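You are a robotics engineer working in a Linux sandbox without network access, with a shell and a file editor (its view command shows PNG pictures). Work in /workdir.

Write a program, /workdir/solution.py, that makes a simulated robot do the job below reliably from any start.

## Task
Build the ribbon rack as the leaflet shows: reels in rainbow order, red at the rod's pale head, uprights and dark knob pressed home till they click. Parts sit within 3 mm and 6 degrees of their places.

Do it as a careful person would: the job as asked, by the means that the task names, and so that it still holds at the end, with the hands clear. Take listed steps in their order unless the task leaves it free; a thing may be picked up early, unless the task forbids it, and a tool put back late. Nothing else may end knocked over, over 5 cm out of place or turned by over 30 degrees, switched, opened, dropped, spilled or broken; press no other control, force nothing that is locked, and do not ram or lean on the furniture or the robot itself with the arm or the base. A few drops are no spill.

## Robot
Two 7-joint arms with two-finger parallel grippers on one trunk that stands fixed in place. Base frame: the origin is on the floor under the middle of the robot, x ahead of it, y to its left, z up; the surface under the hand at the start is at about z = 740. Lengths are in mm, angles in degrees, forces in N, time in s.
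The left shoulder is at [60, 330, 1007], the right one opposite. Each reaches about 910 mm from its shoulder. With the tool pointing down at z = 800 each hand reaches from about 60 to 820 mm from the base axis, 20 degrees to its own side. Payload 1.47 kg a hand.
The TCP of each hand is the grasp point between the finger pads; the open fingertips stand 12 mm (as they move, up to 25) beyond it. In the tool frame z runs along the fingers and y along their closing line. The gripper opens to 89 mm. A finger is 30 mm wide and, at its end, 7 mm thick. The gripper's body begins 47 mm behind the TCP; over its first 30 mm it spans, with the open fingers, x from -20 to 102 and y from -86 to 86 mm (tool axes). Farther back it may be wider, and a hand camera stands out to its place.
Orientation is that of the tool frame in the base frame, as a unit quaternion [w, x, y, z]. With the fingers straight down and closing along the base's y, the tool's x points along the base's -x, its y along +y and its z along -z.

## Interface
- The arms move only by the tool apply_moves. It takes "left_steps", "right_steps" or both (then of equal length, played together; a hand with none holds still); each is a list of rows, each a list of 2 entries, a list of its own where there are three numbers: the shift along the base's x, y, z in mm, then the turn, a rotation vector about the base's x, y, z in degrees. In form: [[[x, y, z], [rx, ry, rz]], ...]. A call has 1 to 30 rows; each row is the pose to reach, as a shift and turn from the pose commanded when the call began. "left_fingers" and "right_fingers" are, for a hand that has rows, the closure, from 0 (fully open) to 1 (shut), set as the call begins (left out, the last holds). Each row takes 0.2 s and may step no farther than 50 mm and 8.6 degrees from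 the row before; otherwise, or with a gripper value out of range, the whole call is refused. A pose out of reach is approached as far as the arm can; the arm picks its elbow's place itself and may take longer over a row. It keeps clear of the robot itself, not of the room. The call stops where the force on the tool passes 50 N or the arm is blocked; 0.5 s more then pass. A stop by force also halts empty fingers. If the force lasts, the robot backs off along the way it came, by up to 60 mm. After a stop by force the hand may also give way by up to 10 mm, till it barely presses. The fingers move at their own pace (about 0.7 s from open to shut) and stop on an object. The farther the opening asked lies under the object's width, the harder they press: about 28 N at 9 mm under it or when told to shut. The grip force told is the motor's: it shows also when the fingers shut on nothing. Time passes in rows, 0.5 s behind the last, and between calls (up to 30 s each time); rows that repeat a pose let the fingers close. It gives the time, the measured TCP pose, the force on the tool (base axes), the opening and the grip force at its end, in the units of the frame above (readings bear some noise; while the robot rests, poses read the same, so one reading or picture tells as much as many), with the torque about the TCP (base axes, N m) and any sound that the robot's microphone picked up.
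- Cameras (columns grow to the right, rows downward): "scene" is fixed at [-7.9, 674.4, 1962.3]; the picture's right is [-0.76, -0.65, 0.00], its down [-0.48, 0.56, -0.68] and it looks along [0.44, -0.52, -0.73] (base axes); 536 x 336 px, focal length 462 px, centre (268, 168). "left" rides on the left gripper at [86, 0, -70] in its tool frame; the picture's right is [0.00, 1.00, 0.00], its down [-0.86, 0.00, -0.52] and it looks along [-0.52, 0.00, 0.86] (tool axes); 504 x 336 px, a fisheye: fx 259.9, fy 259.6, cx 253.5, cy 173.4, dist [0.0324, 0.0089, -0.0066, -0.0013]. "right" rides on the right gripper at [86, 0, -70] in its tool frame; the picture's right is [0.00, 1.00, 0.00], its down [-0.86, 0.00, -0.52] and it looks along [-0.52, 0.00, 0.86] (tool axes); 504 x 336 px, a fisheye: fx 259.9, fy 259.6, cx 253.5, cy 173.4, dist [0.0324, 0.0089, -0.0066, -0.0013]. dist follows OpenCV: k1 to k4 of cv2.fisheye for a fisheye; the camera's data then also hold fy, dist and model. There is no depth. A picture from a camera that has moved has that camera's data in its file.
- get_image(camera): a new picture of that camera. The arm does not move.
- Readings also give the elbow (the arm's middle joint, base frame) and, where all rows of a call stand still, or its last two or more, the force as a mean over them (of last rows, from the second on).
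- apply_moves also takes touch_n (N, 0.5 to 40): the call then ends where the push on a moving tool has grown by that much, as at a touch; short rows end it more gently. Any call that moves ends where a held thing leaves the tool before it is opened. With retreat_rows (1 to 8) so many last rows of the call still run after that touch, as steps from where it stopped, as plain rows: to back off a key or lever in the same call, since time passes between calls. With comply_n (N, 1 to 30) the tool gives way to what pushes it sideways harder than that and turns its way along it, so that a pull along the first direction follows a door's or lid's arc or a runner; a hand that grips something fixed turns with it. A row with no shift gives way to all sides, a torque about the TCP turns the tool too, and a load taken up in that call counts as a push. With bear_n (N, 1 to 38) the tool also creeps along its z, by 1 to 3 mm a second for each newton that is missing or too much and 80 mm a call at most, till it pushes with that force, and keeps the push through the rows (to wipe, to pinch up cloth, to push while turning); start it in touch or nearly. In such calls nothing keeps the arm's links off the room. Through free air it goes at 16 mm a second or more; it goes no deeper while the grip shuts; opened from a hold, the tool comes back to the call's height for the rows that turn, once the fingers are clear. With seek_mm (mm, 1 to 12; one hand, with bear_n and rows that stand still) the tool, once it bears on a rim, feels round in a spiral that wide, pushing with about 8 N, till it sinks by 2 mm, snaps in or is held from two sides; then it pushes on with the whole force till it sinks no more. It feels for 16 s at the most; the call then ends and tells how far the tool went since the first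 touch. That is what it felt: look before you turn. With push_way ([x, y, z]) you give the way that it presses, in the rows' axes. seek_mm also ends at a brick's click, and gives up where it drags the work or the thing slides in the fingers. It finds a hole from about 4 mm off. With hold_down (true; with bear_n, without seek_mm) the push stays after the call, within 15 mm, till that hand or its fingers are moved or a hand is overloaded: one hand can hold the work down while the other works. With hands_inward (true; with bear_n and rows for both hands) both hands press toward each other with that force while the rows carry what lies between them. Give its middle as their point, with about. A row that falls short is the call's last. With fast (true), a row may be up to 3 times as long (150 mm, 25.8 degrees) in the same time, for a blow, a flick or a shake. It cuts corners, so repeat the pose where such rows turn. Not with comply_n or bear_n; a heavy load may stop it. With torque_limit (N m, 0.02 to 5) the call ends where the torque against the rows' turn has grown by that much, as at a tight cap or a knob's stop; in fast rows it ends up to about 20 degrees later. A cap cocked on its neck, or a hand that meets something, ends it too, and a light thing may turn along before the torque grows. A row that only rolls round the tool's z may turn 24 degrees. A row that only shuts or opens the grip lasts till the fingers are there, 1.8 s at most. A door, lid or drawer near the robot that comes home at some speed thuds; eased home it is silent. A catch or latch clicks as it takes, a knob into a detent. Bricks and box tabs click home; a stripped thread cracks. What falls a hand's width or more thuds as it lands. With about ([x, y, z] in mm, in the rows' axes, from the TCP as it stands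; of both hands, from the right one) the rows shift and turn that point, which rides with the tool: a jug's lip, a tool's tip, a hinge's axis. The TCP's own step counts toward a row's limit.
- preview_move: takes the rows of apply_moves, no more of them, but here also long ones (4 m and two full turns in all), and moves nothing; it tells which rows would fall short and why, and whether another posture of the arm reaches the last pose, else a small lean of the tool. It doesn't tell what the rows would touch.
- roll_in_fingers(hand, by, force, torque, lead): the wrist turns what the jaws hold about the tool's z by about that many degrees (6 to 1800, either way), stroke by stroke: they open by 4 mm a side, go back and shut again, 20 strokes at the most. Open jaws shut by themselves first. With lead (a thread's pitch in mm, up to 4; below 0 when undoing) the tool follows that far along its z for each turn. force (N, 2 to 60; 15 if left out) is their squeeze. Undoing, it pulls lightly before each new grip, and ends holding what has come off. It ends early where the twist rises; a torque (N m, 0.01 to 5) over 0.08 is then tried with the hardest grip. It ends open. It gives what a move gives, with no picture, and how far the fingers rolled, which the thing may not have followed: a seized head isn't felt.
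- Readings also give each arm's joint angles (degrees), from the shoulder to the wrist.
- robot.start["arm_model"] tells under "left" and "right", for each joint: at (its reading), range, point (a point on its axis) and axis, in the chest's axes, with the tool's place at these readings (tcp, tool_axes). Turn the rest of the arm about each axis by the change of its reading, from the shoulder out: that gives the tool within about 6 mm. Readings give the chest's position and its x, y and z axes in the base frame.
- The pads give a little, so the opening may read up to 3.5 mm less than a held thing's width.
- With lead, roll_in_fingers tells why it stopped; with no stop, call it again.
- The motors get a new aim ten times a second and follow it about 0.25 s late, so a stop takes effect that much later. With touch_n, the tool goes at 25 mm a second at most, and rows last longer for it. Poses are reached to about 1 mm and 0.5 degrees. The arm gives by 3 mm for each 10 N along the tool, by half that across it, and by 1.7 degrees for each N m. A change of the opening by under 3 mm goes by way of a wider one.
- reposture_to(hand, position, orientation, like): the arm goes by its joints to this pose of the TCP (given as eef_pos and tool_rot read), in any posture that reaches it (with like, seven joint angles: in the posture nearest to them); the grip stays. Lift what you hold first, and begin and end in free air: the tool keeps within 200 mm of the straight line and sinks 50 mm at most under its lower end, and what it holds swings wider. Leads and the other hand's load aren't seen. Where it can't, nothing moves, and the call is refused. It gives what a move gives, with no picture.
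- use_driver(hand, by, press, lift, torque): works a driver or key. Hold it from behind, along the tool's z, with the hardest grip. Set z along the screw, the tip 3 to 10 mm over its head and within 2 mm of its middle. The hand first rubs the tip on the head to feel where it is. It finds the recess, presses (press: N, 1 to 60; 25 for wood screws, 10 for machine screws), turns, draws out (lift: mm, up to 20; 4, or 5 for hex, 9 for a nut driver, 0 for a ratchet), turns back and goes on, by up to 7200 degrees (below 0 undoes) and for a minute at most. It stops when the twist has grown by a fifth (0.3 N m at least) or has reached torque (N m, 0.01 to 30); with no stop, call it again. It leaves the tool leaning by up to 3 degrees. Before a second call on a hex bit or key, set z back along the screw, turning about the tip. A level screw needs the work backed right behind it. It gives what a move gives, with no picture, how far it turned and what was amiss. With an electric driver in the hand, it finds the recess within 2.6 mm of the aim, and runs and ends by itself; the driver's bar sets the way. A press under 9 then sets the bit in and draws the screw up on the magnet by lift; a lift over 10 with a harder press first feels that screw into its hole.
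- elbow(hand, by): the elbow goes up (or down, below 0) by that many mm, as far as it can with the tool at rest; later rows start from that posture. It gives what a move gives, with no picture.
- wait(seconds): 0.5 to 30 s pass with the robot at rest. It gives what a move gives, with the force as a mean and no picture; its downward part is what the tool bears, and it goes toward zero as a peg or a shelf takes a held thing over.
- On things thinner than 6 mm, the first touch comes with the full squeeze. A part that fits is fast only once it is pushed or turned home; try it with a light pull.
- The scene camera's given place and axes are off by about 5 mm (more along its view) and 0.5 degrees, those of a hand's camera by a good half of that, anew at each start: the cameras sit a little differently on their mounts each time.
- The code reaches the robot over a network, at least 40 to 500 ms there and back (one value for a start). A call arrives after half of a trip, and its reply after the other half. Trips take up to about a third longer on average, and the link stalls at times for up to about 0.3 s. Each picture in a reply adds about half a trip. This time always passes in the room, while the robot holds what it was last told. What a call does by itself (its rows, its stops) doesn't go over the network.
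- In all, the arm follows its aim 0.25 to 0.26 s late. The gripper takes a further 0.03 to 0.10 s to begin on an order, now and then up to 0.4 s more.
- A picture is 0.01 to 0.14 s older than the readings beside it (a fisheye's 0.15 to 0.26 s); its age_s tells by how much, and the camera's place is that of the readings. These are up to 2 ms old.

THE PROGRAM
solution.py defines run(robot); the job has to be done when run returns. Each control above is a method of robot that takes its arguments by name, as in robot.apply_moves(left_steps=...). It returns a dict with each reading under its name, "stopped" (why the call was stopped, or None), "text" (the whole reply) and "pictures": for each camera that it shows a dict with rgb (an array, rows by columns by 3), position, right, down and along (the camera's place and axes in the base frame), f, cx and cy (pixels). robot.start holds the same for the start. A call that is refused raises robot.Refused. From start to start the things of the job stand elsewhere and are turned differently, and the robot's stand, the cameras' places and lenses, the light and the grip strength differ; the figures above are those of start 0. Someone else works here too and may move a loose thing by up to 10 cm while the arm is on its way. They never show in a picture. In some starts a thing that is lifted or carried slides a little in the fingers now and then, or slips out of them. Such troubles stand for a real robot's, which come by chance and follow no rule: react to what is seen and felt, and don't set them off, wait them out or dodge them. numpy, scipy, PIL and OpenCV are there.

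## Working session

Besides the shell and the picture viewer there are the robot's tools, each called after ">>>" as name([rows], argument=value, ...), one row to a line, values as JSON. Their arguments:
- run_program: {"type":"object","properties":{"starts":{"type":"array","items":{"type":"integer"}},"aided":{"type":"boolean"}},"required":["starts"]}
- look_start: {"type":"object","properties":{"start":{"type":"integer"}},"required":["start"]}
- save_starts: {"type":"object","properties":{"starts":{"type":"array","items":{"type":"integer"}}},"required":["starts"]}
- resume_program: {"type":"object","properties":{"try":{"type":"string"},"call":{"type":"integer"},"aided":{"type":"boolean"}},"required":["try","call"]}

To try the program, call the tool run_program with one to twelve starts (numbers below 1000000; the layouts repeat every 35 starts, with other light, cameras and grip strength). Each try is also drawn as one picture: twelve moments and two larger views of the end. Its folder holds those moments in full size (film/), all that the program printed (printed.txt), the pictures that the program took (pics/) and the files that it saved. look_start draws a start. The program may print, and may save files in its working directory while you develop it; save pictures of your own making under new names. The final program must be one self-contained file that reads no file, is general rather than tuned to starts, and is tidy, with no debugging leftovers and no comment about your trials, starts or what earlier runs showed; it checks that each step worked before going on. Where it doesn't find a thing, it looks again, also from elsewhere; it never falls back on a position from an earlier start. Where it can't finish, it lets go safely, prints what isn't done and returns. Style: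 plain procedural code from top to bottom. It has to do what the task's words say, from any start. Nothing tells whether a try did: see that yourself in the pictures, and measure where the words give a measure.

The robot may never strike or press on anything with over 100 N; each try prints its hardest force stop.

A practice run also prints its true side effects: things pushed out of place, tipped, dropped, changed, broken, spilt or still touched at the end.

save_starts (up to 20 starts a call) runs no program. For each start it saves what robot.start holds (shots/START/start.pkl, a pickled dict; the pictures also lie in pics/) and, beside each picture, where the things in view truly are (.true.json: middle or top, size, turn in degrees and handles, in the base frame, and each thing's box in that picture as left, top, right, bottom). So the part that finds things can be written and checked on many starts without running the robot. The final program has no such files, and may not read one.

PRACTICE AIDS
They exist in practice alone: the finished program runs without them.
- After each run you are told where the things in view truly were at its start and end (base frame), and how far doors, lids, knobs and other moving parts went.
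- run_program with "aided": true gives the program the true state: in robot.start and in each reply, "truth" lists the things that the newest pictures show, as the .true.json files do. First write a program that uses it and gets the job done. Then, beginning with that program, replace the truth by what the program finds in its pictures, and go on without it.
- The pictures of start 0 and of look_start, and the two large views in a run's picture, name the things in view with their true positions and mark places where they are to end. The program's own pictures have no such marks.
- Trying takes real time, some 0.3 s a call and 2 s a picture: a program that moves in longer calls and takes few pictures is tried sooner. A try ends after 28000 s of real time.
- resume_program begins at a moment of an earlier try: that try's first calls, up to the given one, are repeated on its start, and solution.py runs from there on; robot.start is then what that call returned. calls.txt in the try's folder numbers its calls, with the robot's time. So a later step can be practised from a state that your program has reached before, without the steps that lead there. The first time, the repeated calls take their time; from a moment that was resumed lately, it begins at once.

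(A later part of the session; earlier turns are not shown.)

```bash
        ROBOT["readings"] = reply
    return reply


def reading(hand, what):
    return np.array(ROBOT["readings"][hand + "_" + what], float)


def tool_of(hand):
    return pose(reading(hand, "eef_pos"), Rotation.from_quat(np.roll(reading(hand, "tool_rot"), -1)).as_matrix())


def joints_of(hand):
    return reading(hand, "joint angles")


def gap_of(hand):
    return float(reading(hand, "finger_gap"))


def move(hand, shift=(0, 0, 0), rotation=(0, 0, 0), stride=30.0, rest=0, gap=None, **options):
    """Shifts and turns the tool along a straight line; gives the reply."""
    shift, rotation = np.array(shift, float), np.array(rotation, float)
    count = int(np.clip(np.ceil(max(length(shift) / stride, length(rotation) / 6)), 1, 30 - rest))
    shares = [(i + 1) / count for i in range(count)] + [1] * rest
    options[hand + "_steps"] = [[(shift * share).tolist(), (rotation * share).tolist()] for share in shares]
    if gap is not None:
        options[hand + "_fingers"] = float(np.clip(1 - gap / OPEN, 0, 1))
    reply = call("apply_moves", **options)
    aim = ROBOT[hand]["aim"]
    aim = pose(aim[:3, 3] + shift, twist(rotation) @ aim[:3, :3])
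    lost = reply["stopped"] or "bear_n" in options or length(aim[:3, 3] - reading(hand, "eef_pos")) > 5
    ROBOT[hand]["aim"] = tool_of(hand) if lost else aim
    return reply


def move_to(hand, goal, **options):
    """Moves the tool to a pose; a turn that is within the arm's own error is left out."""
    aim = ROBOT[hand]["aim"]
    rotation = turn_between(aim, goal)
    return move(hand, goal[:3, 3] - aim[:3, 3], rotation * (length(rotation) > 0.3), **options)


def set_fingers(hand, gap):
    move(hand, rest=3, gap=gap)
    return gap_of(hand)


def path_room(hand, start, end, without):
    """The least gap round arm, hand and load while the joints turn evenly from start to end."""
    joints = np.linspace(start, end, 16)[1:-1]
    tools = [pose(place, R) for place, R in zip(*arm_pose(hand, joints)[:2])]
    rooms = [arm_room(hand, joints, without).min(), np.min(hand_room(tools, gap_of(hand), without))]
    load = ROBOT[hand]["load"]
    if load:
        points = carry(ROBOT[hand]["grip"], skin(WORLD[load]["solids"], 15))
        rooms.append(distance(np.concatenate([carry(T, points) for T in tools]), obstacles(without), 30.0).min())
    return min(rooms)


def swing(hand, goal, joints):
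    """One move by the joints; tells whether the tool got there."""
    orientation = np.roll(Rotation.from_matrix(goal[:3, :3]).as_quat(), 1)
    try:
        reply = call("reposture_to", hand=hand, position=goal[:3, 3].tolist(), orientation=orientation.tolist(), like=joints.tolist())
    except ROBOT["link"].Refused:
        return False
    arrived = not reply["stopped"] and length(reading(hand, "eef_pos") - goal[:3, 3]) < 5
    ROBOT[hand]["aim"] = goal if arrived else tool_of(hand)
    return arrived


def home_pose(hand):
    """A place for the hand high up on its own side, before the board."""
    side = 1 if hand == "left" else -1
    return shifted(pointing(0, 5), (400, 300 * side, 1040))


def travel(hand, goal, joints=None):
    """Takes the tool through free air to a pose, by way of a higher one where the direct way is tight."""
    load = ROBOT[hand]["load"]
    without = [load] if load else []
    if joints is None:
        (joints,), (cost,) = postures(hand, [goal], without)
        if cost > 1000:
            raise Trouble("the %s hand cannot reach where it has to go" % hand)
    joints = solve_arm(hand, goal[None], joints[None], 16)[0][0]
    for _ in range(3):
        now, here = joints_of(hand), tool_of(hand)
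        routes = [[(goal, joints)]]
        if path_room(hand, now, joints, without) < 25 or length(joints - now) > 200:
            middle = (now + joints) / 2
            place, R = (part[0] for part in arm_pose(hand, middle[None])[:2])
            height = max(here[2, 3], goal[2, 3], place[2])
            stops = [pose((place[0] - back, place[1], height + up), R) for back, up in ((0, 40), (50, 80), (120, 120))] + [home_pose(hand)]
            ways, misses = solve_arm(hand, np.array(stops), np.array([middle] * 3 + [SEEDS[7]]))
            routes += [[(stop, way), (goal, joints)] for stop, way, miss in zip(stops, ways, misses) if miss < 1]
        def tightness(route):
            chain = [now] + [way for _, way in route]
            return 3 * len(route) - min(25, *(path_room(hand, a, b, without) for a, b in zip(chain, chain[1:])))
        for route in sorted(routes, key=tightness)[:3] if len(routes) > 1 else routes:
            if all(swing(hand, stop, way) for stop, way in route):
                return
            if load and not holding(hand):
                raise Trouble("the %s left the fingers" % load)
            if length(joints_of(hand) - now) > 3:
                break
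        else:
            move(hand, Z * 40)
    raise Trouble("the %s hand did not get where it had to go" % hand)


def rise(hand, height):
    """Lifts the tool straight up to that height above the board."""
    up = WORLD["board"]["T"][2, 3] + height - reading(hand, "eef_pos")[2]
    if up > 3:
        move(hand, Z * up)


def park(hand):
    if length(reading(hand, "eef_pos") - home_pose(hand)[:3, 3]) > 20:
        rise(hand, 150)
        travel(hand, home_pose(hand))


def holding(hand):
    return abs(gap_of(hand) - ROBOT[hand]["width"]) < 5


def look(hand):
    """A picture from the hand's camera, once the arm has come to rest."""
    call("wait", seconds=0.5)
    picture = call("get_image", camera=hand)["pictures"][hand]
    return make_view(hand, picture, tool_of(hand), gap_of(hand))


def looking_at(place, far, azimuth, tilt):
    """The tool pose that has the place in the middle of the picture."""
    T = pointing(azimuth, tilt)
    return shifted(T, place - T[:3, :3] @ (np.array([86, 0, -70]) + far * np.array([-0.52, 0, 0.86])))


def look_at(hand, place, far, azimuths, tilts):
    """Looks at a place from the best of these directions that the arm reaches."""
    goals = [looking_at(place, far + more, azimuth, tilt) for more in (0, 40) for azimuth in azimuths for tilt in tilts]
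    joints, costs = postures(hand, goals)
    costs += 0.5 * np.arange(len(goals)) + 2 * np.maximum(0, 28 - np.minimum(*hand_room(goals, gap_of(hand))))
    if costs.min() > 1000:
        return None
    travel(hand, goals[costs.argmin()], joints[costs.argmin()])
    return look(hand)


def connect(robot):
    WORLD.clear()
    start = robot.start
    ROBOT.update(link=robot, readings=start, model=start["arm_model"],
                 chest=pose(start["chest position"], np.array(start["chest axes"]).T))
    for hand in HANDS:
        ROBOT[hand] = {"mount": pose(), "aim": tool_of(hand), "load": None, "grip": None, "width": OPEN}

E
cat > src/dev.py <<'E'

# ================================================================ development only
import pickle as _pk, time as _tm, sys as _sys
np.set_printoptions(precision=2, suppress=True, linewidth=200)
DEV = {'n': 0, 'calls': 0, 'truth': {}}
_call, _make_view = call, make_view
def call(name, **kw):
    r = _call(name, **kw)
    DEV['calls'] += 1
    t = [l for l in r['text'].split('\n') if not l.startswith(('left_', 'right_', 'left j', 'right j', 'clock', 'chest', 'truth', 'taken'))]
    if name != 'get_image' and (t or r['stopped']): print('   <%d' % DEV['calls'], name, ' | '.join(t)[:400], '||', r['stopped'] if r['stopped'] and r['stopped'] not in r['text'] else '')
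    if r.get('truth'): DEV['truth'] = r['truth']
    return r
def make_view(hand, picture, tool, gap):
    v = _make_view(hand, picture, tool, gap)
    v['id'] = DEV['calls']
    if 'link' in ROBOT and ROBOT['link'] is not None:
        _pk.dump(dict(hand=hand, picture=picture, tool=tool, gap=gap, truth=DEV['truth'], state=dev_state()), open('v%03d.pkl' % DEV['calls'], 'wb'))
    return v
def dev_state():
    return dict(world={k: dict(v) for k, v in WORLD.items()}, robot={k: (dict(v) if k in HANDS else v) for k, v in ROBOT.items() if k not in ('link', 'readings', 'views')},
                readings={k: v for k, v in ROBOT['readings'].items() if k != 'pictures'})
def dev_load(st):
    WORLD.clear(); WORLD.update(st['world']); ROBOT.update(st['robot'])
    for w in WORLD.values():
        if w['kind'] in SOLIDS: w['solids'] = SOLIDS[w['kind']]
def dev_pose(T):
    return '%s x%s z%s' % (T[:3, 3].round(1), T[:3, 0].round(3).tolist(), T[:3, 2].round(3).tolist())
E
cat > src/t_survey.py <<'E'

def run(robot):
    connect(robot)
    views = {}
    for hand, side in (("left", 1), ("right", -1)):
        travel(hand, shifted(pointing(0, 28), (500, 230 * side + 20, 1080)))
    for hand in HANDS:
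        views[hand] = [look(hand)]
    allv = views["left"] + views["right"]
    set_room(find_board(allv))
    WORLD["base"] = search(allv, "base", "base")
    print(dev_pose(WORLD["board"]["T"]), dev_pose(WORLD["base"]["T"]))
    for hand, side in (("left", 1), ("right", -1)):
        park(HANDS[hand == "left"])
        place = WORLD["base"]["T"][:3, 3] + (-30, 60 * side, 20)
        radial = heading(place - (60, 330 * side, 0))
        for az, tilts in ((radial + 65, (30, 40)), (radial - 65, (30, 40)), (radial, (5, 15, 25)), (radial + 40 * side, (55, 45))):
            t0 = _tm.time()
            look_at(hand, place, 260, (az, az * .8 + radial * .2), tilts)
            print(hand, joints_of(hand), round(_tm.time() - t0, 1))
E
cat > tools/build.sh <<'E'
#!/bin/bash
cd /workdir/src; cat "$@" > ../solution.py
E
chmod +x tools/build.sh; tools/build.sh a_shapes.py b_vision.py c_arm.py dev.py t_survey.py
cat > tools/off.py <<'E'
import pickle,glob,sys,os,time
def load(*extra):
    g={}
    src=''.join(open('/workdir/src/'+f).read() for f in ['a_shapes.py','b_vision.py','c_arm.py']+list(extra)+['dev.py'])
    open('/tmp/off_src.py','w').write(src)
    exec(compile(src,'/tmp/off_src.py','exec'),g); return g
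class Fake:
    class Refused(Exception): pass
    def __init__(s,n): s.start=pickle.load(open(f'/workdir/shots/{n}/start.pkl','rb'))
def overlay(g,view,rgb,items,scale=3):
    import cv2,numpy as np
    im=cv2.resize(rgb[:,:,::-1],None,fx=scale,fy=scale,interpolation=cv2.INTER_CUBIC); im=(255*(im/255.)**.75).astype(np.uint8)
    for it in items:
        if it['kind'] in('table','walls','leaflet','heap'): continue
        P,_,m,w=g['match_edges'](view,it,g['neighbours'](it),2)
        for u,a,b in zip(g['project'](view,P),m,w):
            cv2.circle(im,tuple(np.round((u+.5)*scale-.5).astype(int).tolist()),1+(scale>3),(0,255,0) if abs(a)<.7 and b>.3 else (0,0,255),-1)
    return im
E
python3 - <<'E'
import sys,time; sys.path.insert(0,'tools')
from off import *
g=load(); globals().update(g)
for s in (8,0,9):
    f=Fake(s); connect(f); ROBOT['link']=None
    V=[make_view(h,f.start['pictures'][h],tool_of(h),89) for h in HANDS]
    t=time.time(); b=find_board(V); print(dev_pose(b['T']),edge_score(V,b),time.time()-t); set_room(b)
    for n,k,c in [('base','base',None)]+[(c,'reel',c) for c in RAINBOW]+[('knob','knob',None)]:
        t=time.time(); it=search(V,n,k,c); print(n,it and (dev_pose(it['T']),round(quality(V,it),2)),round(time.time()-t,1))
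        if it: WORLD[n]=it
    t=time.time(); print(postures('left',[shifted(pointing(0, 28), (500, 250, 1080))]),time.time()-t)
E
```

```text
[620.7  49.1 750.1] x[-0.002, 1.0, 0.0] z[-0.0, -0.0, 1.0] 0.5836058670129275 0.13815975189208984
base ('[659.3  48.2 752.8] x[-0.01, 1.0, -0.015] z[0.003, 0.015, 1.0]', 0.76) 0.7
red ('[ 594.4 -232.3  762.3] x[0.004, 0.001, -1.0] z[1.0, -0.0, 0.004]', 0.88) 1.0
orange ('[539.3   9.2 763.7] x[0.002, 0.001, -1.0] z[1.0, -0.0, 0.002]', 0.85) 1.1
yellow ('[ 724.7 -151.   762.9] x[0.006, 0.0, -1.0] z[1.0, 0.0, 0.006]', 0.87) 1.2
green ('[ 446.3 -153.6  758.3] x[0.25, 0.026, -0.968] z[0.968, -0.0, 0.25]', 0.84) 1.4
blue ('[ 720.3 -273.4  763.1] x[0.041, -0.013, -0.999] z[0.999, 0.0, 0.041]', 0.86) 1.5
purple ('[ 609.  -136.9  762.7] x[0.002, -0.001, -1.0] z[1.0, -0.0, 0.002]', 0.87) 1.6
knob ('[493.7 -66.6 765.9] x[0.0, 1.0, -0.0] z[0.0, 0.0, 1.0]', 0.59) 1.9
(array([[ 13.13, -26.46,  -0.51, 133.9 ,  -8.6 ,  45.45,  17.19]]), array([0.2])) 0.020523786544799805
[665.3 -47.5 748.4] x[-0.005, 1.0, -0.0] z[0.0, 0.0, 1.0] 0.29807478373883295 0.1204380989074707
base ('[707.8 -44.1 742.1] x[0.008, 1.0, 0.004] z[-0.001, -0.004, 1.0]', 0.73) 0.7
red ('[ 675.2 -385.3  761.8] x[0.03, -0.009, -1.0] z[1.0, 0.0, 0.03]', 0.88) 0.9
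orange ('[526.8 -61.  760.3] x[0.014, 0.008, -1.0] z[1.0, -0.0, 0.014]', 0.73) 1.3
yellow ('[ 751.8 -212.   763.1] x[0.02, 0.007, -1.0] z[1.0, -0.0, 0.02]', 0.71) 1.3
green ('[ 518.8 -260.1  763.6] x[0.007, 0.002, -1.0] z[1.0, -0.0, 0.007]', 0.89) 1.4
blue ('[ 757.4 -416.9  758.8] x[0.023, 0.28, -0.96] z[1.0, -0.006, 0.022]', 0.84) 1.4
purple ('[ 674.9 -257.   762. ] x[0.007, 0.001, -1.0] z[1.0, -0.0, 0.007]', 0.88) 1.5
knob ('[ 615.  -160.3  764.1] x[0.866, -0.5, -0.001] z[0.001, -0.0, 1.0]', 0.6) 1.8
(array([[ 13.15, -26.47,  -0.5 , 133.96,  -8.6 ,  45.41,  17.19]]), array([0.2])) 0.020749568939208984
[623.9  53.2 748.6] x[0.008, 1.0, 0.0] z[-0.0, -0.0, 1.0] 0.4201103170028598 0.11901974678039551
base ('[447.1 243.8 742.1] x[0.027, 0.999, -0.024] z[-0.13, 0.027, 0.991]', 0.8) 0.9
red ('[ 610.7 -268.9  759.6] x[-0.001, -0.001, -1.0] z[1.0, -0.0, -0.001]', 0.88) 0.9
orange ('[566.2  22.5 761.8] x[0.009, -0.02, -1.0] z[1.0, 0.0, 0.009]', 0.72) 1.2
yellow ('[ 724.5 -109.7  761.1] x[-0.027, 0.055, -0.998] z[1.0, 0.001, -0.027]', 0.7) 1.4
green ('[ 525.7 -200.8  759.4] x[-0.001, -0.001, -1.0] z[1.0, 0.0, -0.001]', 0.86) 1.3
blue ('[ 770.3 -290.4  757.1] x[-0.019, -0.007, -1.0] z[1.0, -0.001, -0.019]', 0.78) 1.4
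purple ('[ 626.9 -138.1  761.8] x[-0.046, 0.067, -0.997] z[0.999, 0.002, -0.046]', 0.71) 1.8
knob ('[498.8 -54.4 759.4] x[0.031, 0.052, -0.998] z[1.0, 0.001, 0.031]', 0.7) 1.9
(array([[ 13.16, -26.48,  -0.49, 133.92,  -8.6 ,  45.45,  17.21]]), array([0.2])) 0.020241498947143555
```

```bash
cd /workdir && ls -la . src tools && wc -l src/* && cat src/a_shapes.py
```

```text
.:
total 80
drwxr-xr-x  9 agent agent  4096 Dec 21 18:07 .
drwxr-xr-x 22 root  root   4096 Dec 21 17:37 ..
drwxr-xr-x  2 agent agent  4096 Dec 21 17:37 pics
drwxr-xr-x  6 agent agent  4096 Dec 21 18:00 runs
drwxr-xr-x 37 agent agent  4096 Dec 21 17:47 shots
-rw-r--r--  1 agent agent 44980 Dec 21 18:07 solution.py
drwxr-xr-x  2 agent agent  4096 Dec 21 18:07 src
drwxr-xr-x  3 agent agent  4096 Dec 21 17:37 start0
drwxr-xr-x  2 agent agent  4096 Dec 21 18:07 tools
drwxr-xr-x  2 agent agent  4096 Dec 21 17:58 v

src:
total 60
drwxr-xr-x 2 agent agent  4096 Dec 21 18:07 .
drwxr-xr-x 9 agent agent  4096 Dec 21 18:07 ..
-rw-r--r-- 1 agent agent 11695 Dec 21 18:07 a_shapes.py
-rw-r--r-- 1 agent agent 18621 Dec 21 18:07 b_vision.py
-rw-r--r-- 1 agent agent 12080 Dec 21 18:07 c_arm.py
-rw-r--r-- 1 agent agent  1644 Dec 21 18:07 dev.py
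-rw-r--r-- 1 agent agent   940 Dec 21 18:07 t_survey.py

tools:
total 64
drwxr-xr-x 2 agent agent 4096 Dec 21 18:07 .
drwxr-xr-x 9 agent agent 4096 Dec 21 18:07 ..
-rwxr-xr-x 1 agent agent   55 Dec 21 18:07 build.sh
-rw-r--r-- 1 agent agent  835 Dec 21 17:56 cal0.py
-rw-r--r-- 1 agent agent 2273 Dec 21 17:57 cal1.py
-rw-r--r-- 1 agent agent 2903 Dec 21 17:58 cal2.py
-rw-r--r-- 1 agent agent 1543 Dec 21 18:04 col.py
-rw-r--r-- 1 agent agent  495 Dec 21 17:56 crop.py
-rw-r--r-- 1 agent agent 1332 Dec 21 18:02 g.py
-rw-r--r-- 1 agent agent  526 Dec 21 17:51 kin.py
-rw-r--r-- 1 agent agent 1796 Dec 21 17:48 lib0.py
-rw-r--r-- 1 agent agent 3560 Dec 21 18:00 lib1.py
-rw-r--r-- 1 agent agent  973 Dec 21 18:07 off.py
-rw-r--r-- 1 agent agent  662 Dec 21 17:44 sheet.py
-rw-r--r-- 1 agent agent  277 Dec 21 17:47 truth.py
-rw-r--r-- 1 agent agent 3497 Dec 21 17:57 vis0.py
  267 src/a_shapes.py
  348 src/b_vision.py
  261 src/c_arm.py
   28 src/dev.py
   20 src/t_survey.py
  924 total
"""Builds the ribbon rack of the leaflet: base, uprights, reels, rod, knob.

The parts are found by fitting their shapes to the pictures of the hand cameras.
Lengths are in mm, angles in degrees; a pose is a 4 x 4 matrix in the base frame.
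The own frame of every part has x along the rod, toward the rod's head, and z up.
"""
import cv2
import numpy as np
from scipy.spatial.transform import Rotation

X, Y, Z = np.eye(3)
HANDS = ("left", "right")
RAINBOW = ("red", "orange", "yellow", "green", "blue", "purple")

TABLE_Z = 740.0
BOARD_THICK = 8.7
PLATE_TOP = 20.0        # heights above the foot of the rack's base
AXIS_HEIGHT = 59.0
SLOT_X = 85.0           # from the middle of the base to each upright
REEL_PITCH = 26.0
ROD_LENGTH = 194.5      # from under the head to the end of the brass tip
OPEN = 89.0

WORLD = {}              # name -> thing: its kind, its colour and its pose
ROBOT = {}              # the link, the last readings and what is known of each hand


class Trouble(Exception):
    """A step did not work; the text says which."""


# ---------------------------------------------------------------- poses

def pose(place=(0, 0, 0), axes=np.eye(3)):
    T = np.eye(4)
    T[:3, :3], T[:3, 3] = axes, place
    return T


def twist(vector):
    return Rotation.from_rotvec(vector, degrees=True).as_matrix()


def turn(axis, angle):
    return pose(axes=twist(np.asarray(axis, float) * angle))


def turn_between(T, goal):
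    """The rotation vector, in the base frame, that takes T's axes to the goal's."""
    return Rotation.from_matrix(goal[:3, :3] @ T[:3, :3].T).as_rotvec(degrees=True)


def inverse(T):
    return pose(-T[:3, 3] @ T[:3, :3], T[:3, :3].T)


def carry(T, points):
    return np.asarray(points, float) @ T[:3, :3].T + T[:3, 3]


def shifted(T, shift):
    return pose(T[:3, 3] + shift, T[:3, :3])


def length(vectors):
    return np.linalg.norm(vectors, axis=-1)


def unit(vectors):
    return vectors / (length(vectors)[..., None] + 1e-12)


def angle_between(a, b):
    return np.degrees(np.arccos(np.clip(unit(a) @ unit(b), -1, 1)))


def heading(vector):
    return np.degrees(np.arctan2(vector[1], vector[0]))


def pointing(azimuth, tilt, camera_under=False):
    """Tool axes that point down, raised by tilt toward the azimuth."""
    down = pose(axes=np.diag([1.0, -1.0, -1.0]))
    return turn(Z, azimuth) @ turn(Y, -tilt) @ down @ turn(Z, 180 * camera_under)


# ---------------------------------------------------------------- solids

def block(x, y, z, cuts=(), radius=0.0):
    """A convex solid: a box, less what lies beyond the cuts and a radius round the x axis."""
    box = np.sort(np.array([x, y, z], float))
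    planes = [np.r_[sign * axis, sign * box[i, (sign + 1) // 2]]
              for i, axis in enumerate((X, Y, Z)[:1 if radius else 3]) for sign in (-1, 1)]
    planes += [np.r_[unit(np.array(n, float)), unit(np.array(n, float)) @ at] for n, at in cuts]
    return {"planes": np.array(planes), "radius": radius, "box": box}


def drum(x, radius):
    return block(x, (-radius, radius), (-radius, radius), radius=radius)


SOLIDS = {
    "board": [block((-360, 360), (-160, 160), (-BOARD_THICK, 0))],
    "table": [block((-630, 630), (-380, 420), (-60, -BOARD_THICK))],
    "leaflet": [block((-213, 213), (-380, -168), (-9, 260), [((0, 265, 193), (0, -168, -9))])],
    "walls": [block((-900, 900), (-600, -375), (-700, 900)), block((-900, -625), (-600, 900), (-700, 900)),
              block((630, 900), (-600, 120), (-700, 420))],
    "base": [block((-115, 115), (-45, 45), (0, PLATE_TOP))]
            + [block((-78, 78), (0, 22 * s), (PLATE_TOP - 1, 39), [((0, -s, 1.85), (0, 0, 26.9))]) for s in (-1, 1)],
    "holder": [block((-55, 55), (-32, 32), (0, 18))],
    "cradle": [block((-65, 65), (-18, 18), (0, 6))]
              + [block((53 * s, 65 * s), (-18, 18), (0, 20)) for s in (-1, 1)]
              + [block((53 * s, 65 * s), (6 * t, 18 * t), (0, 27)) for s in (-1, 1) for t in (-1, 1)],
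    "upright": [drum((-6, 6), 21), block((-6, 6), (-21, 21), (-39, 0)), block((-6, 6), (-15, 15), (-54, -38))],
    "reel": [drum((-12.5, -10.7), 28), drum((10.7, 12.5), 28), drum((-11, 11), 26)],
    "rod": [drum((0, 16), 13), drum((2, 13), 15), drum((-184.5, 0), 5), drum((-ROD_LENGTH, -184), 3)],
    "knob": [drum((-9, 9), 12.4), drum((-5.5, 8.5), 15)],
}


def thing(kind, T, colour=None):
    colours = {"board": "grey", "upright": "walnut", "knob": "walnut"}
    return {"kind": kind, "T": T, "colour": colour or colours.get(kind, "wood"), "solids": SOLIDS[kind]}


def finger_reach(gap):
    """How far the fingertips stand beyond the TCP; they swing on links of 55 mm."""
    return np.sqrt(55.0 ** 2 - (35.5 - (OPEN - gap) / 2) ** 2) - 30.0


def finger_solids(gap):
    tip, pad = finger_reach(gap), gap / 2
    return [block((-15, 15), (s * pad, s * (pad + thick)), (tip - 46, tip - short))
            for s in (-1, 1) for thick, short in ((7, 0), (13, 14))]


def hand_solids(gap):
    """The links of the fingers, the gripper's body and the camera on its stalk."""
    tip, pad, knuckle = finger_reach(gap), gap / 2, 86 - 0.3 * (OPEN - gap)
    links = [block((-14, 14), (s * pad, s * knuckle), (-70, tip - 30), [((0, s, 1), (0, s * knuckle, -46))])
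             for s in (-1, 1)]
    body = block((-38, 38), (-54, 54), (-155, -43), [((s, 0, 0.16), (24 * s, 0, -43)) for s in (-1, 1)])
    camera = block((73, 112), (-16, 16), (-102, -63), [((-0.52, 0, 0.86), (86, 0, -70)), ((0.86, 0, 0.52), (102, 0, -64))])
    return links + [body, camera, block((-59, -30), (-22, 22), (-118, -77)), block((35, 80), (-8, 8), (-128, -92))]


def depth(solid, points):
    """The distance of points from a solid; below 0 inside it."""
    beyond = points @ solid["planes"][:, :3].T - solid["planes"][:, 3]
    if solid["radius"]:
        beyond = np.c_[beyond, length(points[:, 1:]) - solid["radius"]]
    return length(np.maximum(beyond, 0)) + np.minimum(beyond.max(1), 0)


def bounds(solids):
    boxes = np.array([solid["box"] for solid in solids])
    return boxes[:, :, 0].min(0), boxes[:, :, 1].max(0)


def distance(points, things, horizon=200.0):
    """The distance of each point from the nearest of the things, up to the horizon."""
    nearest = np.full(len(points), horizon)
    for item in things:
        local = carry(inverse(item["T"]), points)
        low, high = bounds(item["solids"])
        near = np.flatnonzero(((local > low - horizon) & (local < high + horizon)).all(1))
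        for solid in item["solids"] if len(near) else ():
            nearest[near] = np.minimum(nearest[near], depth(solid, local[near]))
    return nearest


def skin(solids, spacing=9.0):
    """Points spread over the surfaces of solids."""
    found = []
    for solid in solids:
        lines = [np.linspace(a, b, 2 + int((b - a) / spacing)) for a, b in solid["box"]]
        points = np.stack(np.meshgrid(*lines), -1).reshape(-1, 3)
        if solid["radius"]:
            points[:, 1:] *= np.minimum(1, solid["radius"] / (length(points[:, 1:]) + 1e-9))[:, None]
        for plane in solid["planes"][6:]:
            points -= np.outer(np.maximum(points @ plane[:3] - plane[3], 0), plane[:3])
        found.append(points[np.abs(depth(solid, points)) < 0.5])
    return np.concatenate(found)


def first_hit(origin, rays, things, swell=0.0):
    """The multiple of each ray from the origin at which it first meets one of the things."""
    first = np.full(len(rays), np.inf)
    for item in things:
        start, ways = carry(inverse(item["T"]), origin), rays @ item["T"][:3, :3]
        for solid in item["solids"]:
            normals, offsets = solid["planes"][:, :3], solid["planes"][:, 3]
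            rate = ways @ normals.T + 1e-12
            at = (offsets + swell - normals @ start) / rate
            enter, leave = np.where(rate < 0, at, 0).max(1), np.where(rate > 0, at, np.inf).min(1)
            if solid["radius"]:
                a, b = (ways[:, 1:] ** 2).sum(1) + 1e-12, ways[:, 1:] @ start[1:]
                root = np.sqrt(np.maximum(b * b - a * (start[1:] @ start[1:] - (solid["radius"] + swell) ** 2), 0))
                enter, leave = np.maximum(enter, (-b - root) / a), np.minimum(leave, (-b + root) / a)
            first = np.where((enter < leave) & (leave > 0), np.minimum(first, enter), first)
    return first


# ---------------------------------------------------------------- edges, as points with tangents

def line(a, b, spacing=4.0):
    a, b = np.array(a, float), np.array(b, float)
    count = max(2, int(length(b - a) / spacing))
    return np.c_[a + np.outer((np.arange(count) + 0.5) / count, b - a), np.tile(unit(b - a), (count, 1))]


def circle(x, radius, span=360, spacing=3.5):
    count = max(8, int(radius * np.radians(span) / spacing))
    angles = np.radians(span) * (np.arange(count) + 0.5) / count
    cos, sin = np.cos(angles), np.sin(angles)
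    return np.c_[0 * cos + x, radius * cos, radius * sin, 0 * cos, -sin, cos]


def flanks(eye, x, radius, spacing=2.5):
    """The two lines along which a drum turns away from the eye."""
    away = max(length(eye[1:]), radius + 1e-6)
    toward = np.r_[0, eye[1:]] / away
    side = np.cross(X, toward) * radius * np.sqrt(1 - (radius / away) ** 2)
    return [line(X * x[0] + rim, X * x[1] + rim, spacing) for rim in toward * radius ** 2 / away + np.outer((-1, 1), side)]


def frame(x, y, z, spacing=4.0):
    corners = [(x[0], y[0], z), (x[1], y[0], z), (x[1], y[1], z), (x[0], y[1], z)]
    return [line(corners[i - 1], corners[i], spacing) for i in range(4)]


def edges(kind, eye):
    """The edges of a part that a camera at eye, in the part's frame, may see."""
    both = [(s, t) for s in (-1, 1) for t in (-1, 1)]
    if kind == "board":
        found = frame((-360, 360), (-160, 160), 0, 12)
    elif kind == "holder":
        found = frame((-55, 55), (-32, 32), 0) + frame((-55, 55), (-32, 32), 18)
    elif kind == "cradle":
        found = frame((-65, 65), (-18, 18), 0)
        found += sum((frame((53 * s, 65 * s), (6 * t, 18 * t), 27) for s, t in both), [])
    elif kind == "base":
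        found = frame((-115, 115), (-45, 45), 0, 8) + frame((-115, 115), (-45, 45), PLATE_TOP)
        for s in (-1, 1):
            found += frame((78.7 * s, 91.3 * s), (-15.3, 15.3), PLATE_TOP, 3)
            found += [line((-78, 22 * s, z), (78, 22 * s, z), 10) for z in (PLATE_TOP, 38.8)]
        for s, t in both:
            found += [line((78 * s, 0, 26.9), (78 * s, 22 * t, 38.8)), line((115 * s, 45 * t, 0), (115 * s, 45 * t, PLATE_TOP))]
    elif kind == "upright":
        found = [circle(6 * s, 21, 180, 2.5) for s in (-1, 1)] + [rim for rim in flanks(eye, (-6, 6), 21, 1.5) if rim[0, 2] > 0]
        for s, t in both:
            outline = [(21, 0), (21, -39), (15, -39), (15, -54), (0, -54)]
            found += [line((6 * s, a[0] * t, a[1]), (6 * s, b[0] * t, b[1]), 2.5) for a, b in zip(outline, outline[1:])]
            found.append(line((0, 21 * t, -39), (6 * s, 21 * t, -39), 1.5))
            found.append(line((0, 15 * t, -54), (6 * s, 15 * t, -54), 1.5))
    elif kind == "reel":
        side = np.sign(eye[0])
        found = [circle(12.5 * side, 28), circle(12.5 * side, 15.15), circle(-12.5 * side, 28)]
        found += flanks(eye, (-10, 10), 26)
    elif kind == "rod":
        found = flanks(eye, (-182, -2), 5, 4) + flanks(eye, (2.5, 12.5), 15, 1.5) + flanks(eye, (-192.5, -185), 3, 1)
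        found += [circle(0, 13), circle(16, 13), circle(-184.5, 4.3, spacing=1.5), circle(-ROD_LENGTH, 1.8, spacing=0.8)]
    else:
        found = [circle(-9, 12.4, spacing=2), circle(-5.5, 15, spacing=2), circle(8.5, 15, spacing=2)]
        found += flanks(eye, (-5, 8), 15, 2)
    return np.concatenate(found)
```

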